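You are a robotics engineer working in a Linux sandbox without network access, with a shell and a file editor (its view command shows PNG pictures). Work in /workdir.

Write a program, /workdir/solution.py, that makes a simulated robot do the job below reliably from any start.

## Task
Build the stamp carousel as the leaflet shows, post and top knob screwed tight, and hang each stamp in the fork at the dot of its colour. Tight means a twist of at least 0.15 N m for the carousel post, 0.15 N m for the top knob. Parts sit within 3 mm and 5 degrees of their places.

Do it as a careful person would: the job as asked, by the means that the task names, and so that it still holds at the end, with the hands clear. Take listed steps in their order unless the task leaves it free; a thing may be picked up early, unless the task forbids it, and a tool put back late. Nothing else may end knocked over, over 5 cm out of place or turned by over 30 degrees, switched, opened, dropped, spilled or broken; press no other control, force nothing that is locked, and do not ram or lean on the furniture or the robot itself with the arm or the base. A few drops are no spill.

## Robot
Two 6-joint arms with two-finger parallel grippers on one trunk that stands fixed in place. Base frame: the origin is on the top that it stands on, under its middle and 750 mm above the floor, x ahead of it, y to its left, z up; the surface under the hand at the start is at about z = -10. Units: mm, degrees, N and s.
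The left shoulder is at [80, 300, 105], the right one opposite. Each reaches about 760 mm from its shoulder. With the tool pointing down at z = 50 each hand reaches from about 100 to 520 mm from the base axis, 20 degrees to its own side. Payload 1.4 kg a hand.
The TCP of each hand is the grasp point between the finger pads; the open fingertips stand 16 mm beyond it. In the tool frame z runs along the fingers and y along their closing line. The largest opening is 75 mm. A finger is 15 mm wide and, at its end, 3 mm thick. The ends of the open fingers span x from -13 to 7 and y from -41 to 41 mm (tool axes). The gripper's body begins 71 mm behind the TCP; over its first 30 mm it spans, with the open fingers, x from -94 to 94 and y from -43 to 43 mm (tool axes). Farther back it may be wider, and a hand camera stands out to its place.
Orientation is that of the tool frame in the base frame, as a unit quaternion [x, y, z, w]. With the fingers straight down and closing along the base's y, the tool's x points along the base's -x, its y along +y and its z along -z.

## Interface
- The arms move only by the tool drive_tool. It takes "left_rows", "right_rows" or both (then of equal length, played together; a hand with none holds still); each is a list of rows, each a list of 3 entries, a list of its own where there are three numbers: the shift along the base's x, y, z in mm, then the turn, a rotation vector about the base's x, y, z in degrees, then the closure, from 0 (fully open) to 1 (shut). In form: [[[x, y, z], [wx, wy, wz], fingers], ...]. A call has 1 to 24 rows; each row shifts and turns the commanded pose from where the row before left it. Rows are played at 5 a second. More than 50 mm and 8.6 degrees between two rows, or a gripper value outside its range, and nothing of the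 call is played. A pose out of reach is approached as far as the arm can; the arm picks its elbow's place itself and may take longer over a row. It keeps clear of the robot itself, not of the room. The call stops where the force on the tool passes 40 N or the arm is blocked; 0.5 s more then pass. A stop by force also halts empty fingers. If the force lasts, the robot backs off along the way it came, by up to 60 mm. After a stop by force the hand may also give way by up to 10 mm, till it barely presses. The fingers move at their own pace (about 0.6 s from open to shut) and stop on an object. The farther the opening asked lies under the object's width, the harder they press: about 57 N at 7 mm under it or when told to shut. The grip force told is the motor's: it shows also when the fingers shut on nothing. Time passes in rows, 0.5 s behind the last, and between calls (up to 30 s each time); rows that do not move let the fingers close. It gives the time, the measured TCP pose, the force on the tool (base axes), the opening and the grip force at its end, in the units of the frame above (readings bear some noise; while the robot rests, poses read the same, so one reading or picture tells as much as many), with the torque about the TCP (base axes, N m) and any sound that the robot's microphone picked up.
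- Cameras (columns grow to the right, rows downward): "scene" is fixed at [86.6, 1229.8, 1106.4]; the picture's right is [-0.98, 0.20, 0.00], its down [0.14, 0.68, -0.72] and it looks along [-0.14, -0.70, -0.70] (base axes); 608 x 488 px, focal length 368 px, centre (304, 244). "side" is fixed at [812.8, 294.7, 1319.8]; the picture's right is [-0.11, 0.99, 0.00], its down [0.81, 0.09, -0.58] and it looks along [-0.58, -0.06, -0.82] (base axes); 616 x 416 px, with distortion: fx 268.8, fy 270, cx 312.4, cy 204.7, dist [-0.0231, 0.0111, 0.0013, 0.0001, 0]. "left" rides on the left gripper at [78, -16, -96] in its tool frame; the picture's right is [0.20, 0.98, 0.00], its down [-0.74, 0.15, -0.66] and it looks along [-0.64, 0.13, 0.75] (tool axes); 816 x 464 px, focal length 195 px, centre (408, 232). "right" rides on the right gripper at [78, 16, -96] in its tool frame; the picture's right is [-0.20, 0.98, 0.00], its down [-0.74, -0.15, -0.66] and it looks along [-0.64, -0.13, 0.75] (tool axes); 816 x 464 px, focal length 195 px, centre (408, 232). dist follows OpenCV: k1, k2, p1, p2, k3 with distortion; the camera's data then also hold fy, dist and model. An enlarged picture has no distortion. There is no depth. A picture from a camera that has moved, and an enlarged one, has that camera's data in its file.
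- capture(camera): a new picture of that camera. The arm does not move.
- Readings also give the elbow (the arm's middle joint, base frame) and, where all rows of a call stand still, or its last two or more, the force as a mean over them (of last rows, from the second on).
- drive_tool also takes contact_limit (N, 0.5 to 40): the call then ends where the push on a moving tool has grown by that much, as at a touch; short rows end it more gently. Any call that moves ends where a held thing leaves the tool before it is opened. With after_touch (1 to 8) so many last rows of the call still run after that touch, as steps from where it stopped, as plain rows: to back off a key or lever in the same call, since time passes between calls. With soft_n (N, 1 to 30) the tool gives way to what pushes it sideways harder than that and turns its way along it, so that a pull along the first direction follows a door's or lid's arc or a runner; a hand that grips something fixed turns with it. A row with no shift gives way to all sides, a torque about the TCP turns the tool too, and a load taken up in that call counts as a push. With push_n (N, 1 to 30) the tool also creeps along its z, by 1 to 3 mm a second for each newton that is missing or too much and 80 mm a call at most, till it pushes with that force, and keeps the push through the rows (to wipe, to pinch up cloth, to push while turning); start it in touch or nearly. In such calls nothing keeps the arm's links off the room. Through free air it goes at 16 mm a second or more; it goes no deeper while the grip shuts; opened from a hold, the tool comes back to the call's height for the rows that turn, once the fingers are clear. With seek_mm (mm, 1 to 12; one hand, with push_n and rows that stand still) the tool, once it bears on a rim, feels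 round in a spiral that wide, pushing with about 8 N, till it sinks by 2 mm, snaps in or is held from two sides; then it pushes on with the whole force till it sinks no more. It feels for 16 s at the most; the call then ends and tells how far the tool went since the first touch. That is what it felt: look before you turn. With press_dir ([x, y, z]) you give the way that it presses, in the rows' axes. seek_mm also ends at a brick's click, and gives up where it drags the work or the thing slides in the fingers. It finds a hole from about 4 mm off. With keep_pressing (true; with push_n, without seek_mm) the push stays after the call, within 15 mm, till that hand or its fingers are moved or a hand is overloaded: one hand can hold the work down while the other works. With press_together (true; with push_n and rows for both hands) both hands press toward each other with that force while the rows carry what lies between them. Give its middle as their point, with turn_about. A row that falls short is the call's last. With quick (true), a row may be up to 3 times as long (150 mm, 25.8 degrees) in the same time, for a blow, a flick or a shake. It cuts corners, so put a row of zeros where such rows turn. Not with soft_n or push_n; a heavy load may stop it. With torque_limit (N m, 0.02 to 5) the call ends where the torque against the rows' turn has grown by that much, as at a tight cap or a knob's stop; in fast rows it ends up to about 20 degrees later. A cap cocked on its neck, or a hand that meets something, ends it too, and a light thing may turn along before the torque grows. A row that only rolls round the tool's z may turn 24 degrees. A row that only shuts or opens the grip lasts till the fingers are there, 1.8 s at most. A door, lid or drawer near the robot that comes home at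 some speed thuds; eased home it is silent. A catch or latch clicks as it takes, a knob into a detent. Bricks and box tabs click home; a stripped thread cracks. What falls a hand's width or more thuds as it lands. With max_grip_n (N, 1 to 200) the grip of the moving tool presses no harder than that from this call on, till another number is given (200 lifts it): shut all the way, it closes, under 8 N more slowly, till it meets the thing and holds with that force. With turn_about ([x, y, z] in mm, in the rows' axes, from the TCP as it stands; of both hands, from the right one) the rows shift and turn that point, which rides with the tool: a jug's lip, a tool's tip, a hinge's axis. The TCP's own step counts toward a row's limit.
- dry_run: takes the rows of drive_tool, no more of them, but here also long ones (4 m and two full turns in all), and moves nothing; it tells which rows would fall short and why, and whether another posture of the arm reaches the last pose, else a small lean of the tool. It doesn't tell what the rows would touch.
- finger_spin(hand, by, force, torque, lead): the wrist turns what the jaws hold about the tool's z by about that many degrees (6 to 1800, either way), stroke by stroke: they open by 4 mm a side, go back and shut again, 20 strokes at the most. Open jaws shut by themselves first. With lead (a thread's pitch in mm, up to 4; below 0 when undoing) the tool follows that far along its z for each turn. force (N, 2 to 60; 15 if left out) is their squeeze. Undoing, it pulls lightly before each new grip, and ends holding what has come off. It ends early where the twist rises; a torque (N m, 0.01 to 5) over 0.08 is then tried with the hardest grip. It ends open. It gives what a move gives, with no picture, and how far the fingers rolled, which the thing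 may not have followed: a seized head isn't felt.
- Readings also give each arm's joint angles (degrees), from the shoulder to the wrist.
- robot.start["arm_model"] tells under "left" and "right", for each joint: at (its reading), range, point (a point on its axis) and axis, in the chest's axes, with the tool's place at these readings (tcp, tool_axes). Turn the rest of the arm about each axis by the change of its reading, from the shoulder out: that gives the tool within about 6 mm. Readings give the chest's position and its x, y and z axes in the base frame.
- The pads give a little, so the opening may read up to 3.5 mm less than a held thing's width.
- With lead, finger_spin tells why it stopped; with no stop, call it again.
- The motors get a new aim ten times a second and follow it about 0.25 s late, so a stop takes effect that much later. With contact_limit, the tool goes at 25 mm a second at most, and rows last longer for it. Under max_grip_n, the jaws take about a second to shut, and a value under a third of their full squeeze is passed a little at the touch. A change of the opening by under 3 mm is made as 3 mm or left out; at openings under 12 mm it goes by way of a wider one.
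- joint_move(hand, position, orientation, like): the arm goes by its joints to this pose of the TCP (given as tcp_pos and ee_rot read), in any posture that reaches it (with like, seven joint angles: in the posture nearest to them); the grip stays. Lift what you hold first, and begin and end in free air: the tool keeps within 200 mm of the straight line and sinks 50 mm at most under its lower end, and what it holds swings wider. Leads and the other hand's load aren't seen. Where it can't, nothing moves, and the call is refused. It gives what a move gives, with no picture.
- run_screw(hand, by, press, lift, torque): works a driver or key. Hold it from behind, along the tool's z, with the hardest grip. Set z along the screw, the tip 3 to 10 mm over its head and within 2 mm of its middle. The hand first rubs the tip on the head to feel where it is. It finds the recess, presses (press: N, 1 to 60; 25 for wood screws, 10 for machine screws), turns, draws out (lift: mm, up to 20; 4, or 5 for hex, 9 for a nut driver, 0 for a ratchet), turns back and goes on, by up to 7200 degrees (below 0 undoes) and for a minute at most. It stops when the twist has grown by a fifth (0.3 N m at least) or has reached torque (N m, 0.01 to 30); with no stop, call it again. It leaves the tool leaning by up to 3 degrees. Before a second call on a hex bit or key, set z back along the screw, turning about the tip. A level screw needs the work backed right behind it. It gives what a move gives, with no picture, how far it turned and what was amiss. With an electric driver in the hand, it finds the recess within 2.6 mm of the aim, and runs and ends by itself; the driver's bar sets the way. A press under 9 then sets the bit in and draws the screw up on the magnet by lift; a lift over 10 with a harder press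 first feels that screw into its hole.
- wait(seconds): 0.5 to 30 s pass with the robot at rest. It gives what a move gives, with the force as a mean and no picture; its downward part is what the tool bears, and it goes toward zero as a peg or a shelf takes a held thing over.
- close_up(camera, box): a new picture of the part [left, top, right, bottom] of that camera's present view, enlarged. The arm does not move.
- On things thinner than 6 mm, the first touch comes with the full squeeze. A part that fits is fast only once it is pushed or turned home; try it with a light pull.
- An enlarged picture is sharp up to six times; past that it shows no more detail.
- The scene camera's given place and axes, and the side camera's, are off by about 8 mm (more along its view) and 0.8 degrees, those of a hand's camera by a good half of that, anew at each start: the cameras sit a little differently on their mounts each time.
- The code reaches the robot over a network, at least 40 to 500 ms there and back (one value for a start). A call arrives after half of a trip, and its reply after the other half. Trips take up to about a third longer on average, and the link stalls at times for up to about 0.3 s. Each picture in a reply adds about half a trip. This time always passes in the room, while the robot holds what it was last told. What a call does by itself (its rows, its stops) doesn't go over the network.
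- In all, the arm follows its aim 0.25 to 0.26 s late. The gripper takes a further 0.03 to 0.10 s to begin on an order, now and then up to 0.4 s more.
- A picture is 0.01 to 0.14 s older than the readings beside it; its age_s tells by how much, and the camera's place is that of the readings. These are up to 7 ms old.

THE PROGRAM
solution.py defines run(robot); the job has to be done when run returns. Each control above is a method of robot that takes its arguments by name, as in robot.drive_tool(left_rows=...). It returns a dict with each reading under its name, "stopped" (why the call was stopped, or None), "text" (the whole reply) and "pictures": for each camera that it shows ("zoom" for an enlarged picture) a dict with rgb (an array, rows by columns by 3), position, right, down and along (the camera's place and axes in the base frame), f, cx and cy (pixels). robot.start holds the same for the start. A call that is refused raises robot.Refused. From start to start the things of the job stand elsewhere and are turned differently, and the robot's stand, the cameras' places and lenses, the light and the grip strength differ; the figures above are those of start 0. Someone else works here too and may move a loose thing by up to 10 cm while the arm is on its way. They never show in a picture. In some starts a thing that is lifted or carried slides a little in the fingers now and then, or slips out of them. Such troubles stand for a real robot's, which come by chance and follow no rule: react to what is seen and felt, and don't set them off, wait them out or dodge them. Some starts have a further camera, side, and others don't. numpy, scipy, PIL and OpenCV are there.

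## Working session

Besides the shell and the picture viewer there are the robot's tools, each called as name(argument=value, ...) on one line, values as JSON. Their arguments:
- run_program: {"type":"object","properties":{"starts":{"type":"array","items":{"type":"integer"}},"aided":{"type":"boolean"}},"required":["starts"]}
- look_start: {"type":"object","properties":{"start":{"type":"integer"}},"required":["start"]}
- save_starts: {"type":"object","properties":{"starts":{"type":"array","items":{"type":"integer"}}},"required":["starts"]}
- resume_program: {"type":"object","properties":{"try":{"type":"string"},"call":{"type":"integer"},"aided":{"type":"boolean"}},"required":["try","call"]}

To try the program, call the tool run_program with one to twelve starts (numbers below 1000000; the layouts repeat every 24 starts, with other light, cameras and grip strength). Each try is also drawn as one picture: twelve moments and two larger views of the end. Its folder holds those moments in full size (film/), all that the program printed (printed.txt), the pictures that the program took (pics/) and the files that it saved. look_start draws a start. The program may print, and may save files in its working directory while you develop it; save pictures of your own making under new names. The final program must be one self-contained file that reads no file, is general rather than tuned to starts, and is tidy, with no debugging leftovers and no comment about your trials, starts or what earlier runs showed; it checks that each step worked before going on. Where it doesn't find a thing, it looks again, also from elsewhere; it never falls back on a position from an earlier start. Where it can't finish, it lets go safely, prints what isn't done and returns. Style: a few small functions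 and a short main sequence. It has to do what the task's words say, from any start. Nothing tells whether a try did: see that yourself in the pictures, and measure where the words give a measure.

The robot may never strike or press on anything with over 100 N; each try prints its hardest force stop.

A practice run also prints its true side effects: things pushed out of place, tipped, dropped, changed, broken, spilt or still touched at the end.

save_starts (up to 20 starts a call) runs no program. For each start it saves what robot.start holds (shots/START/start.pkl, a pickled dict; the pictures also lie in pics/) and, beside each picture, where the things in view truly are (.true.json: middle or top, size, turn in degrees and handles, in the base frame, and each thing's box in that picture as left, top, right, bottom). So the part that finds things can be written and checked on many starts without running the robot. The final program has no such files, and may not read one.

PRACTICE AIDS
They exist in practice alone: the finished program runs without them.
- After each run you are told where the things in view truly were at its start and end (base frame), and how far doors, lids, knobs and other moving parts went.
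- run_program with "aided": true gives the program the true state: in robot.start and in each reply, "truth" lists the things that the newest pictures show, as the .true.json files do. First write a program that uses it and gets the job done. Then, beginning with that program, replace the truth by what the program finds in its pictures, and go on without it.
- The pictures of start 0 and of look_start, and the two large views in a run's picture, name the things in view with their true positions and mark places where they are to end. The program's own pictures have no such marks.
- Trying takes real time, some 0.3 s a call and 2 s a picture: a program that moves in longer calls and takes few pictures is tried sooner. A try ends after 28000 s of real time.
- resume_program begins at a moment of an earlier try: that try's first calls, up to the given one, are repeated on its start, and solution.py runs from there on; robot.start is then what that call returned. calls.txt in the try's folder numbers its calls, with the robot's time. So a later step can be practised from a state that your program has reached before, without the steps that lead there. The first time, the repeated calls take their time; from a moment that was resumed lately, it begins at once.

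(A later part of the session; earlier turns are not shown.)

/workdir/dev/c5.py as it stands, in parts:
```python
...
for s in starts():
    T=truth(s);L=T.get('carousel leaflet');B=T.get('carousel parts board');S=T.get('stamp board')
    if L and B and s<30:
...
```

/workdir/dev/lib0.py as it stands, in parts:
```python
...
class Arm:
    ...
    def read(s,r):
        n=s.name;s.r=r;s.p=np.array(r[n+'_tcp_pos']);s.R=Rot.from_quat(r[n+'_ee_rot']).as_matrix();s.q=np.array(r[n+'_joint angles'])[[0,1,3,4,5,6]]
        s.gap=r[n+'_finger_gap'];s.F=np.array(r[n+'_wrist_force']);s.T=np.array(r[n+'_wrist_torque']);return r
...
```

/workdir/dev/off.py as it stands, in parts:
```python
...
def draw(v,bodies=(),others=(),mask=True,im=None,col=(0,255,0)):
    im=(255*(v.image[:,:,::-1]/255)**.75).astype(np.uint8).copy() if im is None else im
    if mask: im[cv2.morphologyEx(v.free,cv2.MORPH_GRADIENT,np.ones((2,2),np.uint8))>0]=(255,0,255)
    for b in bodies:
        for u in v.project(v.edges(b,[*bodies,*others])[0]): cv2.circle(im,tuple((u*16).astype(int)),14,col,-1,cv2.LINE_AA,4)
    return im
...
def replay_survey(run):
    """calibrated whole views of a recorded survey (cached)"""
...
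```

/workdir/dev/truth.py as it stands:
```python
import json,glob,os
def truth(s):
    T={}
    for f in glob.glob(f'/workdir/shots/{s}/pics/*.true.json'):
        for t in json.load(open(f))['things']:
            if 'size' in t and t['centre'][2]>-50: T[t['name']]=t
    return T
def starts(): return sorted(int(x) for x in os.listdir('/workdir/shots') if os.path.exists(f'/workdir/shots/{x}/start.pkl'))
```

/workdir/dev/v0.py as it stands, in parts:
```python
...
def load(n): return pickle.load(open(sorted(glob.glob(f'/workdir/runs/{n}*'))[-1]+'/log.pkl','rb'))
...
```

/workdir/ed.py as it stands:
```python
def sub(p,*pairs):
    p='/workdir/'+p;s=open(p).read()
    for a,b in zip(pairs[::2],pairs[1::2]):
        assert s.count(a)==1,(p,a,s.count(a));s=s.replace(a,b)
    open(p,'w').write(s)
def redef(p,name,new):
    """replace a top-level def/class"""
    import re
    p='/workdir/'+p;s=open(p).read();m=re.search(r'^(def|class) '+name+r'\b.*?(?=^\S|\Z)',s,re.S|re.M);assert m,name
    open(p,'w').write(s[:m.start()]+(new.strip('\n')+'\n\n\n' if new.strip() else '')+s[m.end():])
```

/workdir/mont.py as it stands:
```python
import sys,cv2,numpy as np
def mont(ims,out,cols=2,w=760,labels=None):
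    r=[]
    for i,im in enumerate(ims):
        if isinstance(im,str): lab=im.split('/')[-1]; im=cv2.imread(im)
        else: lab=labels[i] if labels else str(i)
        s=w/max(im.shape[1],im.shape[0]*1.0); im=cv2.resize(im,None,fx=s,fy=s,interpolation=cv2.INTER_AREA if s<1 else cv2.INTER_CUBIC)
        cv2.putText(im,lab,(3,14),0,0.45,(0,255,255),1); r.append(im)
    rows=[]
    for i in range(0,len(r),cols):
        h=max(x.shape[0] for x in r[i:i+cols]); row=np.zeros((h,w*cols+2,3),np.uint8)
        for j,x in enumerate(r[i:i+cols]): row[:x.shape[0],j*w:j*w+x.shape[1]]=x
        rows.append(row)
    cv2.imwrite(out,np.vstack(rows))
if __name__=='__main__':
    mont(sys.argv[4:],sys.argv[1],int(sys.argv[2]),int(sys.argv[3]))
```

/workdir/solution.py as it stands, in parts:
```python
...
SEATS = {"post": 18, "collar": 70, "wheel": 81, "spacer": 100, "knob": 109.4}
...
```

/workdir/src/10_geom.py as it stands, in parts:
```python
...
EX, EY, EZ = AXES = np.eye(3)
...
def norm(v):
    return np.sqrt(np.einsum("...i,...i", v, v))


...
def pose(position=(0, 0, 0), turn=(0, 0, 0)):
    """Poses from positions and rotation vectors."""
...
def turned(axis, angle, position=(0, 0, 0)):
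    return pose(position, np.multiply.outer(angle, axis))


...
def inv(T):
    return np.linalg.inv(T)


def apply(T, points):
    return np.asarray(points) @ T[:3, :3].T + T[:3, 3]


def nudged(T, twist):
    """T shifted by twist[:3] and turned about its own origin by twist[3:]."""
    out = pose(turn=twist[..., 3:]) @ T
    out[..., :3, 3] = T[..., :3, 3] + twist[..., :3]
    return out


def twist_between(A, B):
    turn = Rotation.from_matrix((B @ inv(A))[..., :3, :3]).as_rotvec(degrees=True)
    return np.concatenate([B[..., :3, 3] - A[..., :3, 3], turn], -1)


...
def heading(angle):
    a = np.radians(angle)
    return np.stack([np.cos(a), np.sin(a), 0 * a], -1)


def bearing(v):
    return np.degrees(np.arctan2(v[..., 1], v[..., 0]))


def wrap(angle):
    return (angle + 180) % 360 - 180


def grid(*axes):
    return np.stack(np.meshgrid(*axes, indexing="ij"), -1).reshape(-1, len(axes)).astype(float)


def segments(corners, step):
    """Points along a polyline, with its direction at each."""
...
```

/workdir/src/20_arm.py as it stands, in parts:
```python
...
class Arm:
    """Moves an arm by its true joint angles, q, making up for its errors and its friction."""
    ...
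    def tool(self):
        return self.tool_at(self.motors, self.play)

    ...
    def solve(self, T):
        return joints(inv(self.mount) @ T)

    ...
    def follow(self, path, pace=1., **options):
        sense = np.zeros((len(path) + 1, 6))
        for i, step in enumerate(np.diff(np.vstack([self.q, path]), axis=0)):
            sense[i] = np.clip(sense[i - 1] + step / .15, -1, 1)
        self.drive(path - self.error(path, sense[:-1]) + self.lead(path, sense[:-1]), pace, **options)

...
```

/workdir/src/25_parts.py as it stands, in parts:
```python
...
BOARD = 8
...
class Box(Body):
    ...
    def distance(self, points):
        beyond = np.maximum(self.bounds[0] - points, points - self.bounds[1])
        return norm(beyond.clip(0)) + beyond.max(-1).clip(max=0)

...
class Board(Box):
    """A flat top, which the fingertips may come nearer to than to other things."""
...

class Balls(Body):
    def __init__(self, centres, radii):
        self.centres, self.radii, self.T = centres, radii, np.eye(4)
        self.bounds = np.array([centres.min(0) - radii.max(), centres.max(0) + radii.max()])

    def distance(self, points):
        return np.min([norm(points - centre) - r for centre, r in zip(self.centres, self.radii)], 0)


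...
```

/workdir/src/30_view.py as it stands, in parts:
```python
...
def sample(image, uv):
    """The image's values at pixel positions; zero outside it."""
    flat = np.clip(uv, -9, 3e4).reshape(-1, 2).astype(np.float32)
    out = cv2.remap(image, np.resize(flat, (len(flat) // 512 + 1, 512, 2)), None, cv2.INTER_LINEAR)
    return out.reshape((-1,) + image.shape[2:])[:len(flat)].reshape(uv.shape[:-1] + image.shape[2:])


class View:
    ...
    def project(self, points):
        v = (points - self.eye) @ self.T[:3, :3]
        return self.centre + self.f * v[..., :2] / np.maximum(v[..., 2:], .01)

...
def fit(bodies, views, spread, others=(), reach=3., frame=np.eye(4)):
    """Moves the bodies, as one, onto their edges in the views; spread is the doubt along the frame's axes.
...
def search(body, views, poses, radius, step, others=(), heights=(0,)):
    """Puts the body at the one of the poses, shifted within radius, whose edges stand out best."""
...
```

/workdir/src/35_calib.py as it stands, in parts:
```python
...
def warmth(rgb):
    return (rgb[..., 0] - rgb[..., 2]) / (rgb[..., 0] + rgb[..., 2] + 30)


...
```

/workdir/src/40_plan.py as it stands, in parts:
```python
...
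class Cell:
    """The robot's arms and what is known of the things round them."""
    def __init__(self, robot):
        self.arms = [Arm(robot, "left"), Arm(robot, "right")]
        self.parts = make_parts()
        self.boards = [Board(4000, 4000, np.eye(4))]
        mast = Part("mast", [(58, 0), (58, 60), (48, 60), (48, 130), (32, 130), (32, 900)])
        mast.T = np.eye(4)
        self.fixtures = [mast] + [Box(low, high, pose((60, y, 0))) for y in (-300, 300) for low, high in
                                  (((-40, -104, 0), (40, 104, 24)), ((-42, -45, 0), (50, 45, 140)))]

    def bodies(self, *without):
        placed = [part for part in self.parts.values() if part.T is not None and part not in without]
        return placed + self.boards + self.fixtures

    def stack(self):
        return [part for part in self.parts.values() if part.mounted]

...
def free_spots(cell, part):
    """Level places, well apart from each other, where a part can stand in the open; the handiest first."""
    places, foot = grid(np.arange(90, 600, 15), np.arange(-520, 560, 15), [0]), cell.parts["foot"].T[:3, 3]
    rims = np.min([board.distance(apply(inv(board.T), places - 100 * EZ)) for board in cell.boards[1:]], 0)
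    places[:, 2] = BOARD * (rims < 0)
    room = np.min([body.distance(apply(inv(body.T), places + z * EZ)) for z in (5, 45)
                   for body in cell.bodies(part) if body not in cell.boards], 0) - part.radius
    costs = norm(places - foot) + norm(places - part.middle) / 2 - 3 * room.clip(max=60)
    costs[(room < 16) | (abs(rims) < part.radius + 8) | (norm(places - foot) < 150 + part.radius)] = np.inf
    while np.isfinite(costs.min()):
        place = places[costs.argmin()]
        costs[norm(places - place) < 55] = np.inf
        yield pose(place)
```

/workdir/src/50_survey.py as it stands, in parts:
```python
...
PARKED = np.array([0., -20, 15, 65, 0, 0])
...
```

View /workdir/pics/m.png

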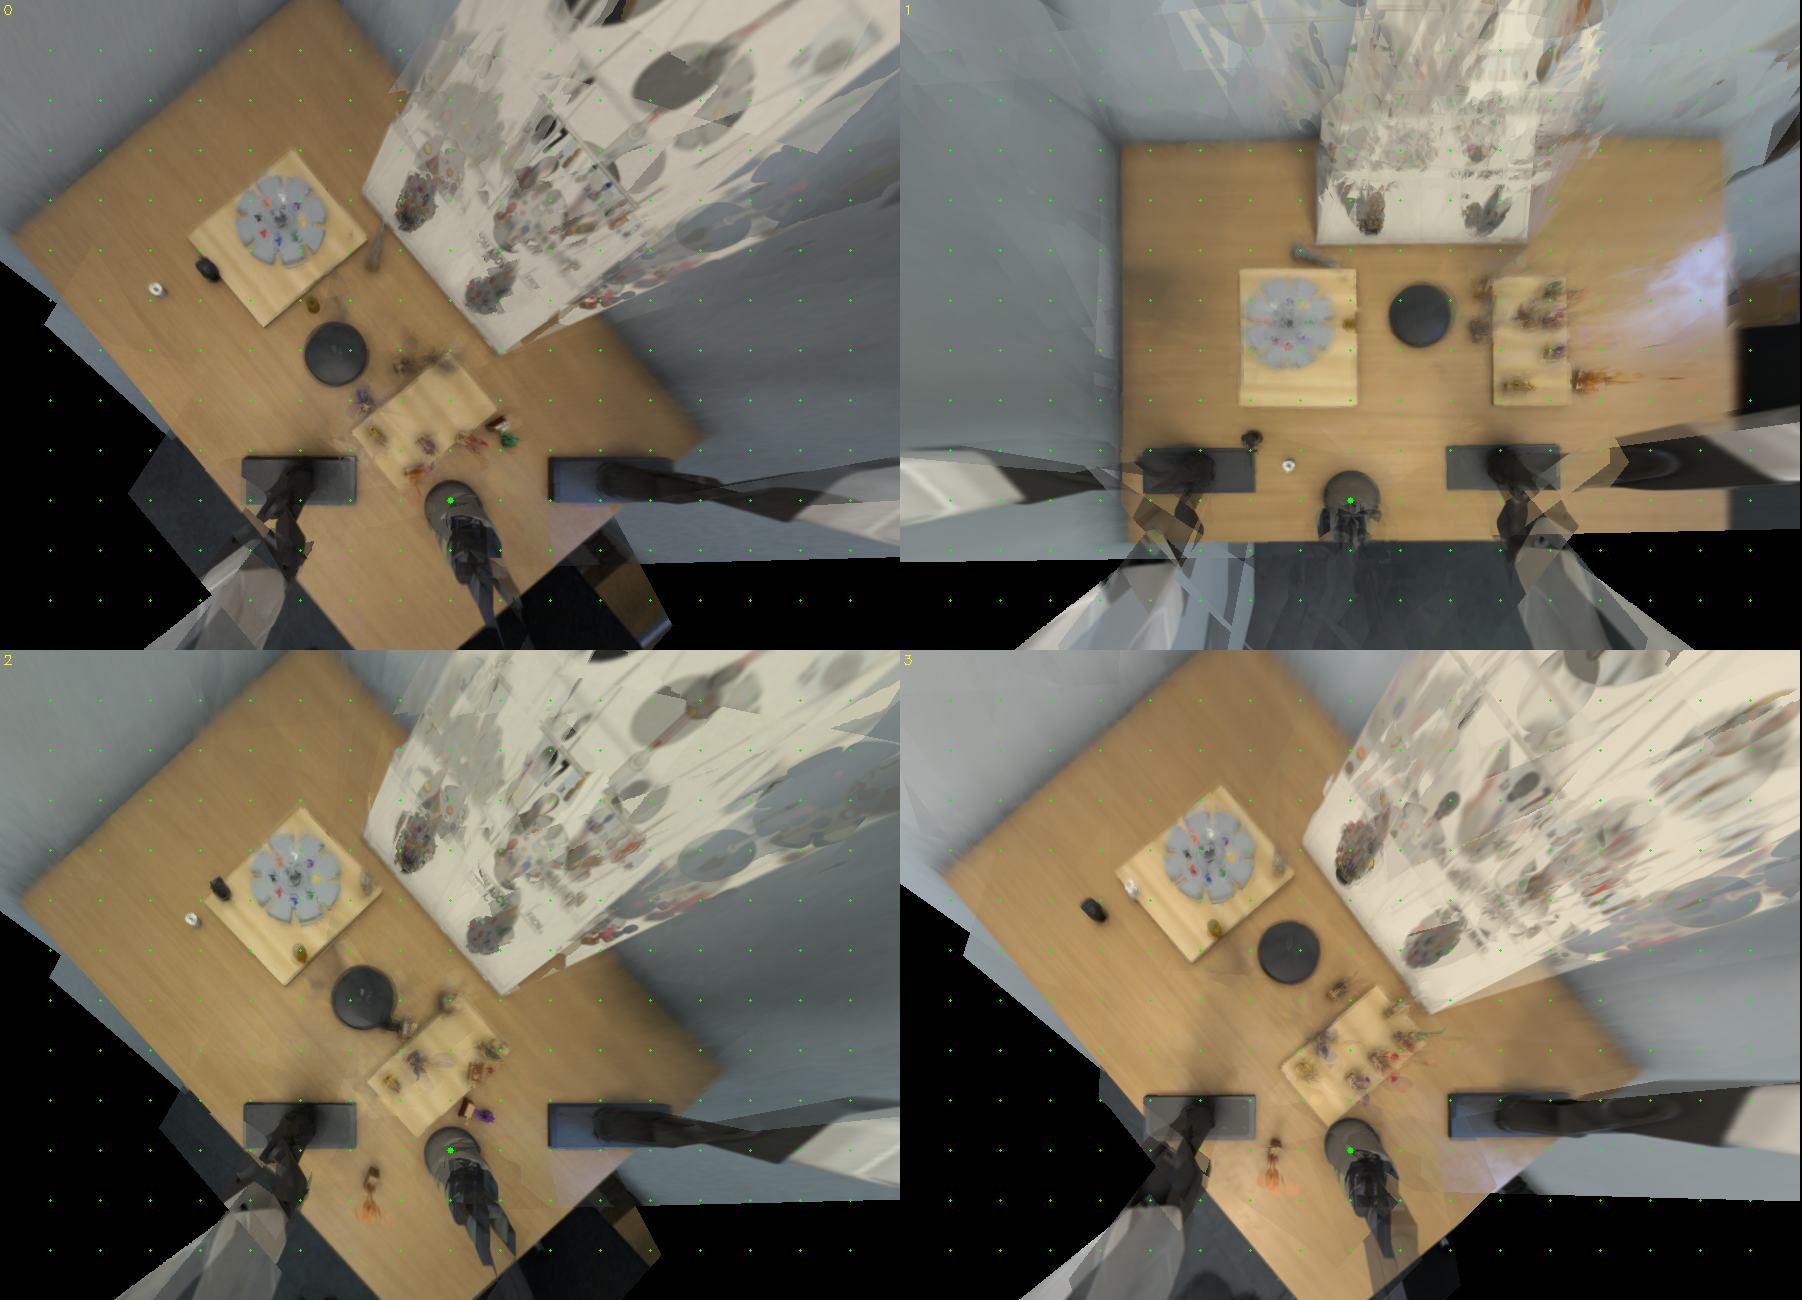

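```bash
cd /workdir && cat >> src/50_survey.py <<'E'
def colours_at(views, places):
    """The colour that each view shows at each place, masked where it shows none."""
    pixels = [view.project(places) for view in views]
    hidden = np.array([sample(view.free, uv) < 2 for view, uv in zip(views, pixels)])
    return np.ma.array([sample(view.image, uv) for view, uv in zip(views, pixels)], mask=np.stack(3 * [hidden], -1))


def find_desk(cell, views):
    """Finds the outline of the wooden top. Where it is light behind an edge, that is a wall and not the floor."""
    places = grid(np.arange(-500, 1300, 12), np.arange(-1200, 1200, 12), [0]).reshape(150, 200, 3)
    colours = np.ma.median(colours_at(views, places), 0).filled(0)
    patches = ndimage.label(ndimage.binary_opening(warmth(colours) > .17, iterations=2))[0]
    wood = patches == np.bincount(patches[patches > 0]).argmax()
    middle, size, turn = cv2.minAreaRect(places[wood][:, :2].astype(np.float32))
    cell.desk = Board(*size, turned(EZ, turn, (*middle, 0)))
    for side in range(4):
        edge = cell.desk.T @ turned(EZ, 90 * side) @ pose(size[side % 2] / 2 * EX)
        behind = colours_at(views, apply(edge, grid((50, 80), np.linspace(-.4, .4, 30) * size[1 - side % 2], [0])))
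        if (behind < .4 * np.median(colours[wood])).sum() <= behind.count() / 2:
            cell.walls.append(Box((0, -2000, 0), (500, 2000, 2000), edge))


def find_furnishings(cell, views):
    """Finds the boards and the leaflet, which are laid out along the desk, starting from the wheel."""
    layout = cell.parts["wheel"].T @ turned(EZ, 90)
    cell.boards = [Board(230, 270, pose((20, -25, 0))), Board(150, 250, pose((475, -40, 0)))]
    leaflet = Leaflet(turned(EX, -26.7, (260, 150, -BOARD)))
    for body, radius in zip(cell.boards + [leaflet], (50, 100, 130)):
        body.T = layout @ body.T
        best = sorted(views, key=lambda view: -len(view.edges(body)[0]))[:4]
        search(body, best, nudged(body.T, grid(*5 * [[0]], np.arange(-15, 16, 3))), radius, 9)
        fit([body], best, (20, 20, 1, .5, .5, 5), reach=8)
    cell.fixtures.append(leaflet)


E
python3 - <<'E'
from ed import *
sub('src/25_parts.py','class Balls(','''class Leaflet(Box):
    def __init__(self, T):
        super().__init__((-210, 0, 0), (210, 120, 297), T)

    def edges(self, eye, step):
        return [segments(grid(*self.bounds.T)[[0, 1, 5, 4, 0]], step)]


class Balls(''')
sub('src/40_plan.py','        self.boards = [Board(4000, 4000, np.eye(4))]\n','        self.desk, self.boards, self.walls = Board(4000, 4000, np.eye(4)), [], []\n',
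'placed + self.boards + self.fixtures','placed + self.fixtures + self.walls + self.boards + [self.desk]',
'for board in cell.boards[1:]], 0)','for board in cell.boards], 0)\n    inside = -cell.desk.distance(apply(inv(cell.desk.T), places - 100 * EZ))','if body not in cell.boards]','if not isinstance(body, Board)]',
'costs[(room < 16) | (abs(rims) < part.radius + 8) | (norm(places - foot) < 150 + part.radius)] = np.inf',
'costs[np.min([room - 16, abs(rims) - 8, inside - 70, norm(places - foot) - 150], 0) < part.radius] = np.inf',', 0) - part.radius\n',', 0)\n','room.clip(max=60)','room.clip(max=part.radius + 60)')
E
cd dev; cat > c6.py <<'E'
from off import *
o=[]
for run in sys.argv[1:]:
    cell,views,T=replay_survey(run);t0=time.time()
    find_desk(cell,views);find_furnishings(cell,views)
    K=cell.boards[0].T
    print(run,f'{time.time()-t0:.0f}s','desk',cell.desk.bounds[1,:2]*2,twist_between(np.eye(4),inv(K)@cell.desk.T)[[0,1,5]].round(),'walls',[round(bearing((inv(K)@w.T)[:3,0])) for w in cell.walls],end=' ')
    for b,n,c in zip(cell.boards+cell.fixtures[-1:],('carousel parts board','stamp board','carousel leaflet'),(0,0,96.5)):
        if n in T:print((b.T[:2,3]+c*heading(bearing(b.T[:3,0])+90)[:2]-T[n]['at'][:2]).round(1),wrap(bearing(b.T[:3,0])-T[n]['turn']).round(1),end=' ')
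    print()
    if len(o)<4:o+=[draw(v,cell.boards+cell.fixtures) for v in views[2:6:3]]
mont(o,'/workdir/pics/m.png',2,816)
E
python3 c6.py 011_start0 011_start1 011_start20 012_start16 013_start7 013_start12 2>&1 | grep -v "left \[\|right \["
```

```text
011_start0 1s desk [1200.89  799.61] [253.  -8. 180.] walls [180, -90, 90] [ 1.2 -0.1] 0.5 [ 1.2 -1.6] 0.5 [ 3.6 -1.5] 0.5 
011_start1 1s desk [ 799.54 1230.4 ] [267.  -7.  91.] walls [91, -179, -89, 1] [-0.   3.4] -0.5 [-0.1  0.5] -0.4 [ 0.5 -0.5] -1.1 
011_start20 1s desk [1200.97  800.26] [231. -17. 179.] walls [179, 89] [0.1 0.3] -0.2 [-0.9 -0.7] -0.4 [ 0.2 -3.1] -0.3 
012_start16 1s desk [1201.76  809.45] [ 252.  -10. -179.] walls [-179, -89, 1, 91] [-0.7  0.9] -0.2 [-2.5 -0.2] -0.2 [ 2.5 -9.6] 0.5 
013_start7 1s desk [1201.12  807.21] [243. -37. 177.] walls [177, -93, 87] [0.5 0.3] 0.3 [-1.7 -0.5] 0.4 [ 2.6 -4.4] 1.1 
013_start12 1s desk [1201.36  787.46] [ 241.    6. -173.] walls [-173, 97] [1.1 0.5] -0.1 [-1.7  0.2] 0.1 [ 2.3 -4.7] 0.5 
```

View /workdir/pics/m.png

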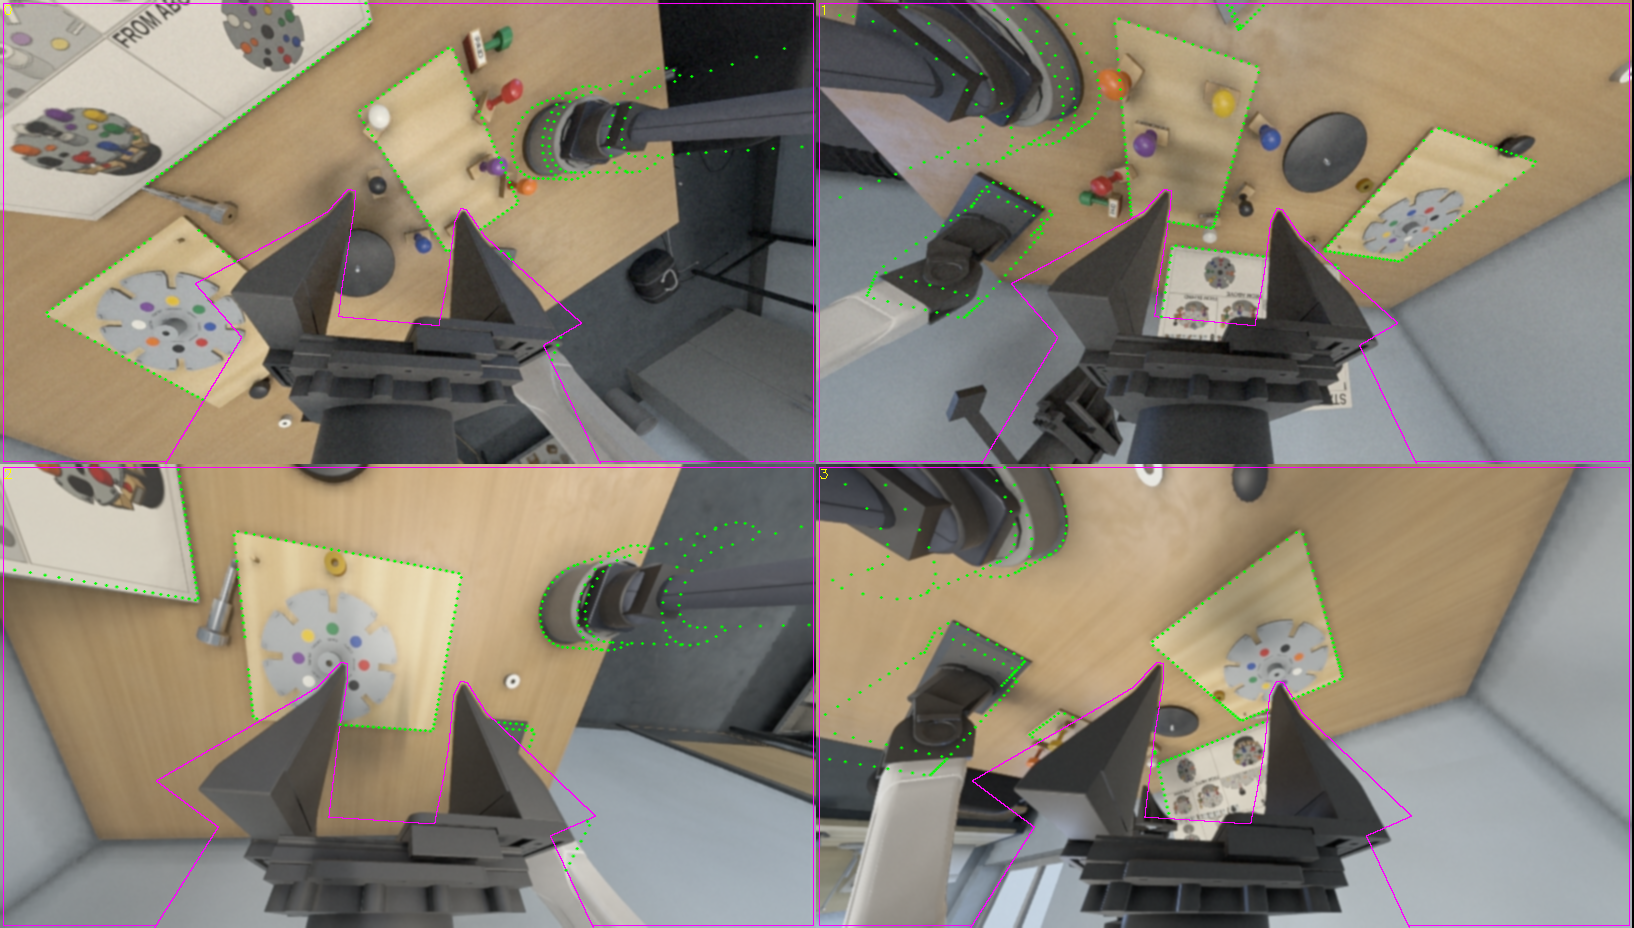

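```bash
cd /workdir/dev; cat > c7.py <<'E'
from off import *
for run in sys.argv[1:]:
    cell,views,T=replay_survey(run);find_desk(cell,views);find_furnishings(cell,views);size=cell.desk.bounds[1,:2]*2;o={}
    wood=np.ma.median(colours_at(views,apply(cell.desk.T,grid(np.arange(-300,300,30),np.arange(-300,300,30),[0]))))
    for side in range(4):
        edge = cell.desk.T @ turned(EZ, 90 * side) @ pose(size[side % 2] / 2 * EX)
        b = colours_at(views, apply(edge, grid((25,40), np.linspace(-.4, .4, 30) * size[1 - side % 2], [0]))).mean(-1).compressed()
        o[round(bearing((inv(cell.boards[0].T)@edge)[:3,0])/90)%4]=(len(b),np.percentile(b,[20,50])/wood if len(b) else 0)
    print(run,*[o[k] for k in range(4)])
E
python3 c7.py 011_start0 011_start1 011_start20 012_start16 013_start7 013_start12 2>&1
```

```text
011_start0 (127, array([0.07, 0.14])) (237, array([0.64, 1.03])) (201, array([0.69, 0.72])) (91, array([0.35, 0.4 ]))
011_start1 (195, array([0.12, 0.63])) (560, array([0.86, 1.1 ])) (476, array([0.61, 0.75])) (239, array([0.36, 0.43]))
011_start20 (100, array([0.08, 0.18])) (248, array([0.59, 1.02])) (222, array([0.71, 0.75])) (96, array([0.32, 0.36]))
012_start16 (45, array([0.1 , 0.32])) (254, array([0.85, 1.11])) (246, array([0.81, 0.88])) (76, array([0.4 , 0.51]))
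013_start7 (84, array([0.07, 0.16])) (261, array([0.71, 1.07])) (245, array([0.76, 0.81])) (75, array([0.37, 0.44]))
013_start12 (88, array([0.08, 0.19])) (255, array([0.64, 1.05])) (228, array([0.73, 0.77])) (91, array([0.32, 0.37]))
```

```bash
cd /workdir && python3 - <<'E'
from ed import *
import re
p='/workdir/src/50_survey.py';s=open(p).read()
a=s.index('    for side in range(4):');b=s.index('def find_furnishings')
s=s[:a]+'''    edges = [cell.desk.T @ turned(EZ, 90 * side) @ pose(size[side % 2] / 2 * EX) for side in range(4)]
    behind = grid((25, 40), np.linspace(-.4, .4, 30) * min(size), [0])
    edges.sort(key=lambda edge: np.percentile(np.r_[0, colours_at(views, apply(edge, behind)).compressed()], 20))
    cell.walls = [Box((0, -2000, 0), (500, 2000, 2000), edge) for edge in edges[2:]]


'''+s[b:]
s=s.replace("Where it is light behind an edge, that is a wall and not the floor.","The two edges with most light behind them lie along walls.")
open(p,'w').write(s)
E
cat > src/80_main.py <<'E'
# ---------------------------------------------------------------- the job

HANGING_ORDER = ["yellow", "green", "blue", "red", "black", "orange", "white", "purple"]


def steps():
    for name in SEATS:
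        yield stack_on, name
        if name in THREADS:
            yield screw, name
    for colour in HANGING_ORDER:
        yield hang, colour + " stamp"
E
cd dev; cat > sim.py <<'E'
"""planner-only simulation on true layouts"""
from off import *
import off,traceback
from truth import truth,starts
NAMES={'foot':'carousel foot','post':'carousel post','collar':'brass collar','wheel':'stamp wheel','spacer':'nylon spacer','knob':'top knob'}
class Rob: pass
def drive(s,aims,pace=1.,rest=4,**o):
    s.motors=s.aim=np.array(aims[-1]);s.gap=s.opening if s.opening else getattr(s,'w',0);s.twist=.1 if o.get('max_grip_n',200)<100 or pace==1 else .5
    if s.load:s.load.T=s.tool@s.load.in_hand
Arm.drive=drive;Arm.lead=lambda s,q,sense:0*q+1e-6*sense
Arm.settle=lambda s,g,t=0:s.follow(s.solve(g)[None])
for f in('refit','refit_stack','measure_load','check_round','look_at_stack','check_seat'):setattr(off,f,lambda *a,**k:None)
out=[];_r=off.reach_for;_s=off.set_aside;_t=off.travel
def rf(cell,arm,part,hold):
    arm.w=part.width;r=_r(cell,arm,part,hold);out.append(f"{arm.name[0].upper()}{180-np.degrees(np.arctan2(-hold[2,0],hold[2,2]))%360:.0f}");return r
off.reach_for=rf
def sa(cell,part,*a):out.append('('+part.name[:3]);_s(cell,part,*a);out.append(')')
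off.set_aside=sa
def make(s):
    T=truth(s);rob=Rob();rob.start=pickle.load(open(f'/workdir/shots/{s}/start.pkl','rb'));cell=Cell(rob);rng=np.random.default_rng(s)
    z0=T['carousel foot']['foot_top_z'][0]
    for n,p in cell.parts.items():
        t=T.get(NAMES.get(n)) or next((t for m,t in T.items() if m.endswith('stamp') and n.endswith('stamp') and m.split()[0]==n.split()[0]),None)
        if not t:continue
        ax=(EY if t['tilt']>90 and 'stamp' in n else EX)*rng.choice([-1,1])
        p.T=turned(EZ,t['yaw']-90*(n=='wheel'),np.array(t['centre'])-z0*EZ)@turned(ax,t['tilt'])@pose(-p.height/2*EZ)
    K=cell.parts['wheel'].T@turned(EZ,90);K[2,3]=8;y=bearing(K[:3,0]);y=min((-90,-139,180,-180),key=lambda a:abs(a-y))
    cell.boards=[Board(230,270,K@pose((18.5,-26,0))),Board(150,250,K@pose((473.5,-38,0)))]
    D=turned(EZ,y,apply(K,(268,-40,-8)));cell.desk=Board(1200,800,D);cell.walls=[Box((0,-2000,0),(500,2000,2000),D@turned(EZ,a)@pose(d*EX)) for a,d in((90,400),(180,600))]
    L=T.get('carousel leaflet');cell.fixtures.append(Leaflet((turned(EZ,L['yaw'],(*L['centre'][:2],0))@pose(-96.5*EY) if L else D@pose((0,190,0)))@turned(EX,-26.7)))
    cell.parts['foot'].mounted=True
    for a in cell.arms:
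        a.calibration[3,2]=-z0
        if a.name=='left' or cell.parts['foot'].T[1,3]<60:a.ready=True;a.berth=PARKED;a.motors=PARKED.copy()
    return cell
if __name__=='__main__':
  for s in [int(x) for x in sys.argv[1:]] or starts():
    cell=make(s);out.clear();t0=time.time()
    for step,n in steps():
        p=cell.parts[n];out.append(' '+(n[:3] if step is not screw else '@')+':')
        if p.T is None:continue
        try:step(cell,p)
        except Trouble as e:
            out.append(f'!!{e} {[x.name for x in traceback.extract_tb(e.__traceback__)][2:]}')
            if step is not hang:break
            for a in cell.arms:a.load=None;a.motors=a.berth.copy()
            p.T=None
    print(s,''.join(out),f'{time.time()-t0:.0f}s',flush=True)
E
(python3 sim.py 0 1 2 3 4 5 6 7 8 9 11 > /tmp/a.txt 2>&1 &  python3 sim.py 12 13 14 15 16 17 18 19 20 21 22 >/tmp/b.txt 2>&1; wait); cat /tmp/a.txt /tmp/b.txt
```

```text
0  pos:(pos!!no grasp within reach ['fetch', 'sa', 'set_aside', 'cheapest'] 1s
1  pos:R-55 @:R8 col:R16 whe:(bluR8)R24 spa:(spaR24)R24 kno:R24 @:R16 yel:(whiR8)R8 gre:R8 blu:R8 red:R8 bla:R8 ora:R16 whi:R16 pur:R16 6s
2  pos:(pos!!no grasp within reach ['fetch', 'sa', 'set_aside', 'cheapest'] 2s
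3  pos:L32 @:L8 col:L16 whe:L32 spa:L24 kno:L16 @:L24 yel:L8 gre:(bluL8)L16 blu:L8 red:L16 bla:L8 ora:L16 whi:L16 pur:(purL24)L16 4s
4  pos:R24 @:R0 col:R16 whe:(blaR8)R24 spa: kno:R16 @:R8 yel:R8 gre:R8 blu:R8 red:R8 bla:R8 ora:R8 whi:R8 pur:R8 3s
5  pos:R24 @:R0 col: whe:(blaR8)R24 spa:R24 kno:R24 @:R16 yel:(whiR8)R8 gre:(bluR0)R8 blu:R8 red:R8 bla:R0 ora:R8 whi:R-12 pur:R8 4s
6  pos:L16 @:R24 col:L24 whe:L24 spa:L24 kno:L24 @:R40 yel:R16 gre:R0 blu:R16 red:R16 bla:R24 ora:L32 whi:R24 pur:R-12 5s
7  pos:L24 @:L0 col:L16 whe:L24 spa:(spaL24)L24 kno:L16 @:L16 yel:(blaL8)L8 gre:L8 blu:L8 red:L8 bla:L8 ora:L8 whi:L16 pur:L16 4s
8  pos:L16 @:L0 col:L8 whe:L16 spa:L24 kno:L16 @:L0 yel:(whiL8)L8 gre:(bluL0)L8 blu:L8 red:L8 bla:L8 ora:L8 whi:L8 pur:L8 4s
9  pos:(pos!!no grasp within reach ['fetch', 'sa', 'set_aside', 'cheapest'] 1s
11  pos:(pos!!no grasp within reach ['fetch', 'sa', 'set_aside', 'cheapest'] 1s
12  pos:L24 @:L8 col:L16 whe:(whi!!no grasp within reach ['clear_round', 'sa', 'set_aside', 'cheapest'] 2s
13  pos:(pos!!no grasp within reach ['fetch', 'sa', 'set_aside', 'cheapest'] 1s
14  pos:(pos!!no grasp within reach ['fetch', 'sa', 'set_aside', 'cheapest'] 1s
15  pos:L55 @:L8 col:L16 whe:L24 spa:L24 kno:L16 @:L16 yel:L8 gre:(blaL8)L8 blu:L8 red:L8 bla:L8 ora:L8 whi:L-12 pur:L16 3s
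16  pos:L24 @:L8 col:L16 whe:(blaL8)L24 spa:(spaL24)L24 kno:L16 @:L24 yel:L8 gre:L16 blu:L8 red:L8 bla:L-12 ora:L16 whi:L16 pur:L16 4s
17  pos:(pos!!no grasp within reach ['fetch', 'sa', 'set_aside', 'cheapest'] 1s
18  pos:L24 @:L16 col:L16 whe:(blaL8)L24 spa:(spaL24)L24 kno:L16 @:L32 yel:L8 gre:L40 blu:L8 red:L8 bla:L16 ora:(oraL-40)L16 whi:L16 pur:L16 5s
19  pos:R16 @:R0 col:R16 whe:R24 spa:(spaR24)R24 kno:R40 @:R0 yel:(blaR8)R8 gre:R8 blu:R8 red:R0 bla:R0 ora:(oraR-55)R8 whi:R8 pur:R8 7s
20  pos:L16 @:L0 col:L16 whe:(blaL-40)L16 spa:L24 kno:L16 @:L0 yel:L8 gre:L8 blu:L8 red:L0 bla:L8 ora:L8 whi:L-25 pur:(pur!!no grasp within reach ['fetch', 'sa', 'set_aside', 'cheapest'] 6s
21  pos:L32 @:L8 col:L16 whe:(bluL8)L32 spa:L24 kno:L32 @:L24 yel:L16 gre:L16 blu:L8 red:(red!!no grasp within reach ['fetch', 'sa', 'set_aside', 'cheapest'] bla:L8 ora:L16 whi:L16 pur:L16 4s
22  pos:L32 @:L24 col:L-12 whe:(blaL8)L32 spa:L24 kno:L16 @:L24 yel:L16 gre:(bluL8)(gre!!no grasp within reach ['fetch', 'sa', 'set_aside', 'cheapest'] blu:L8 red:L8 bla:L16 ora:L16 whi:L24 pur:L16 5s
```

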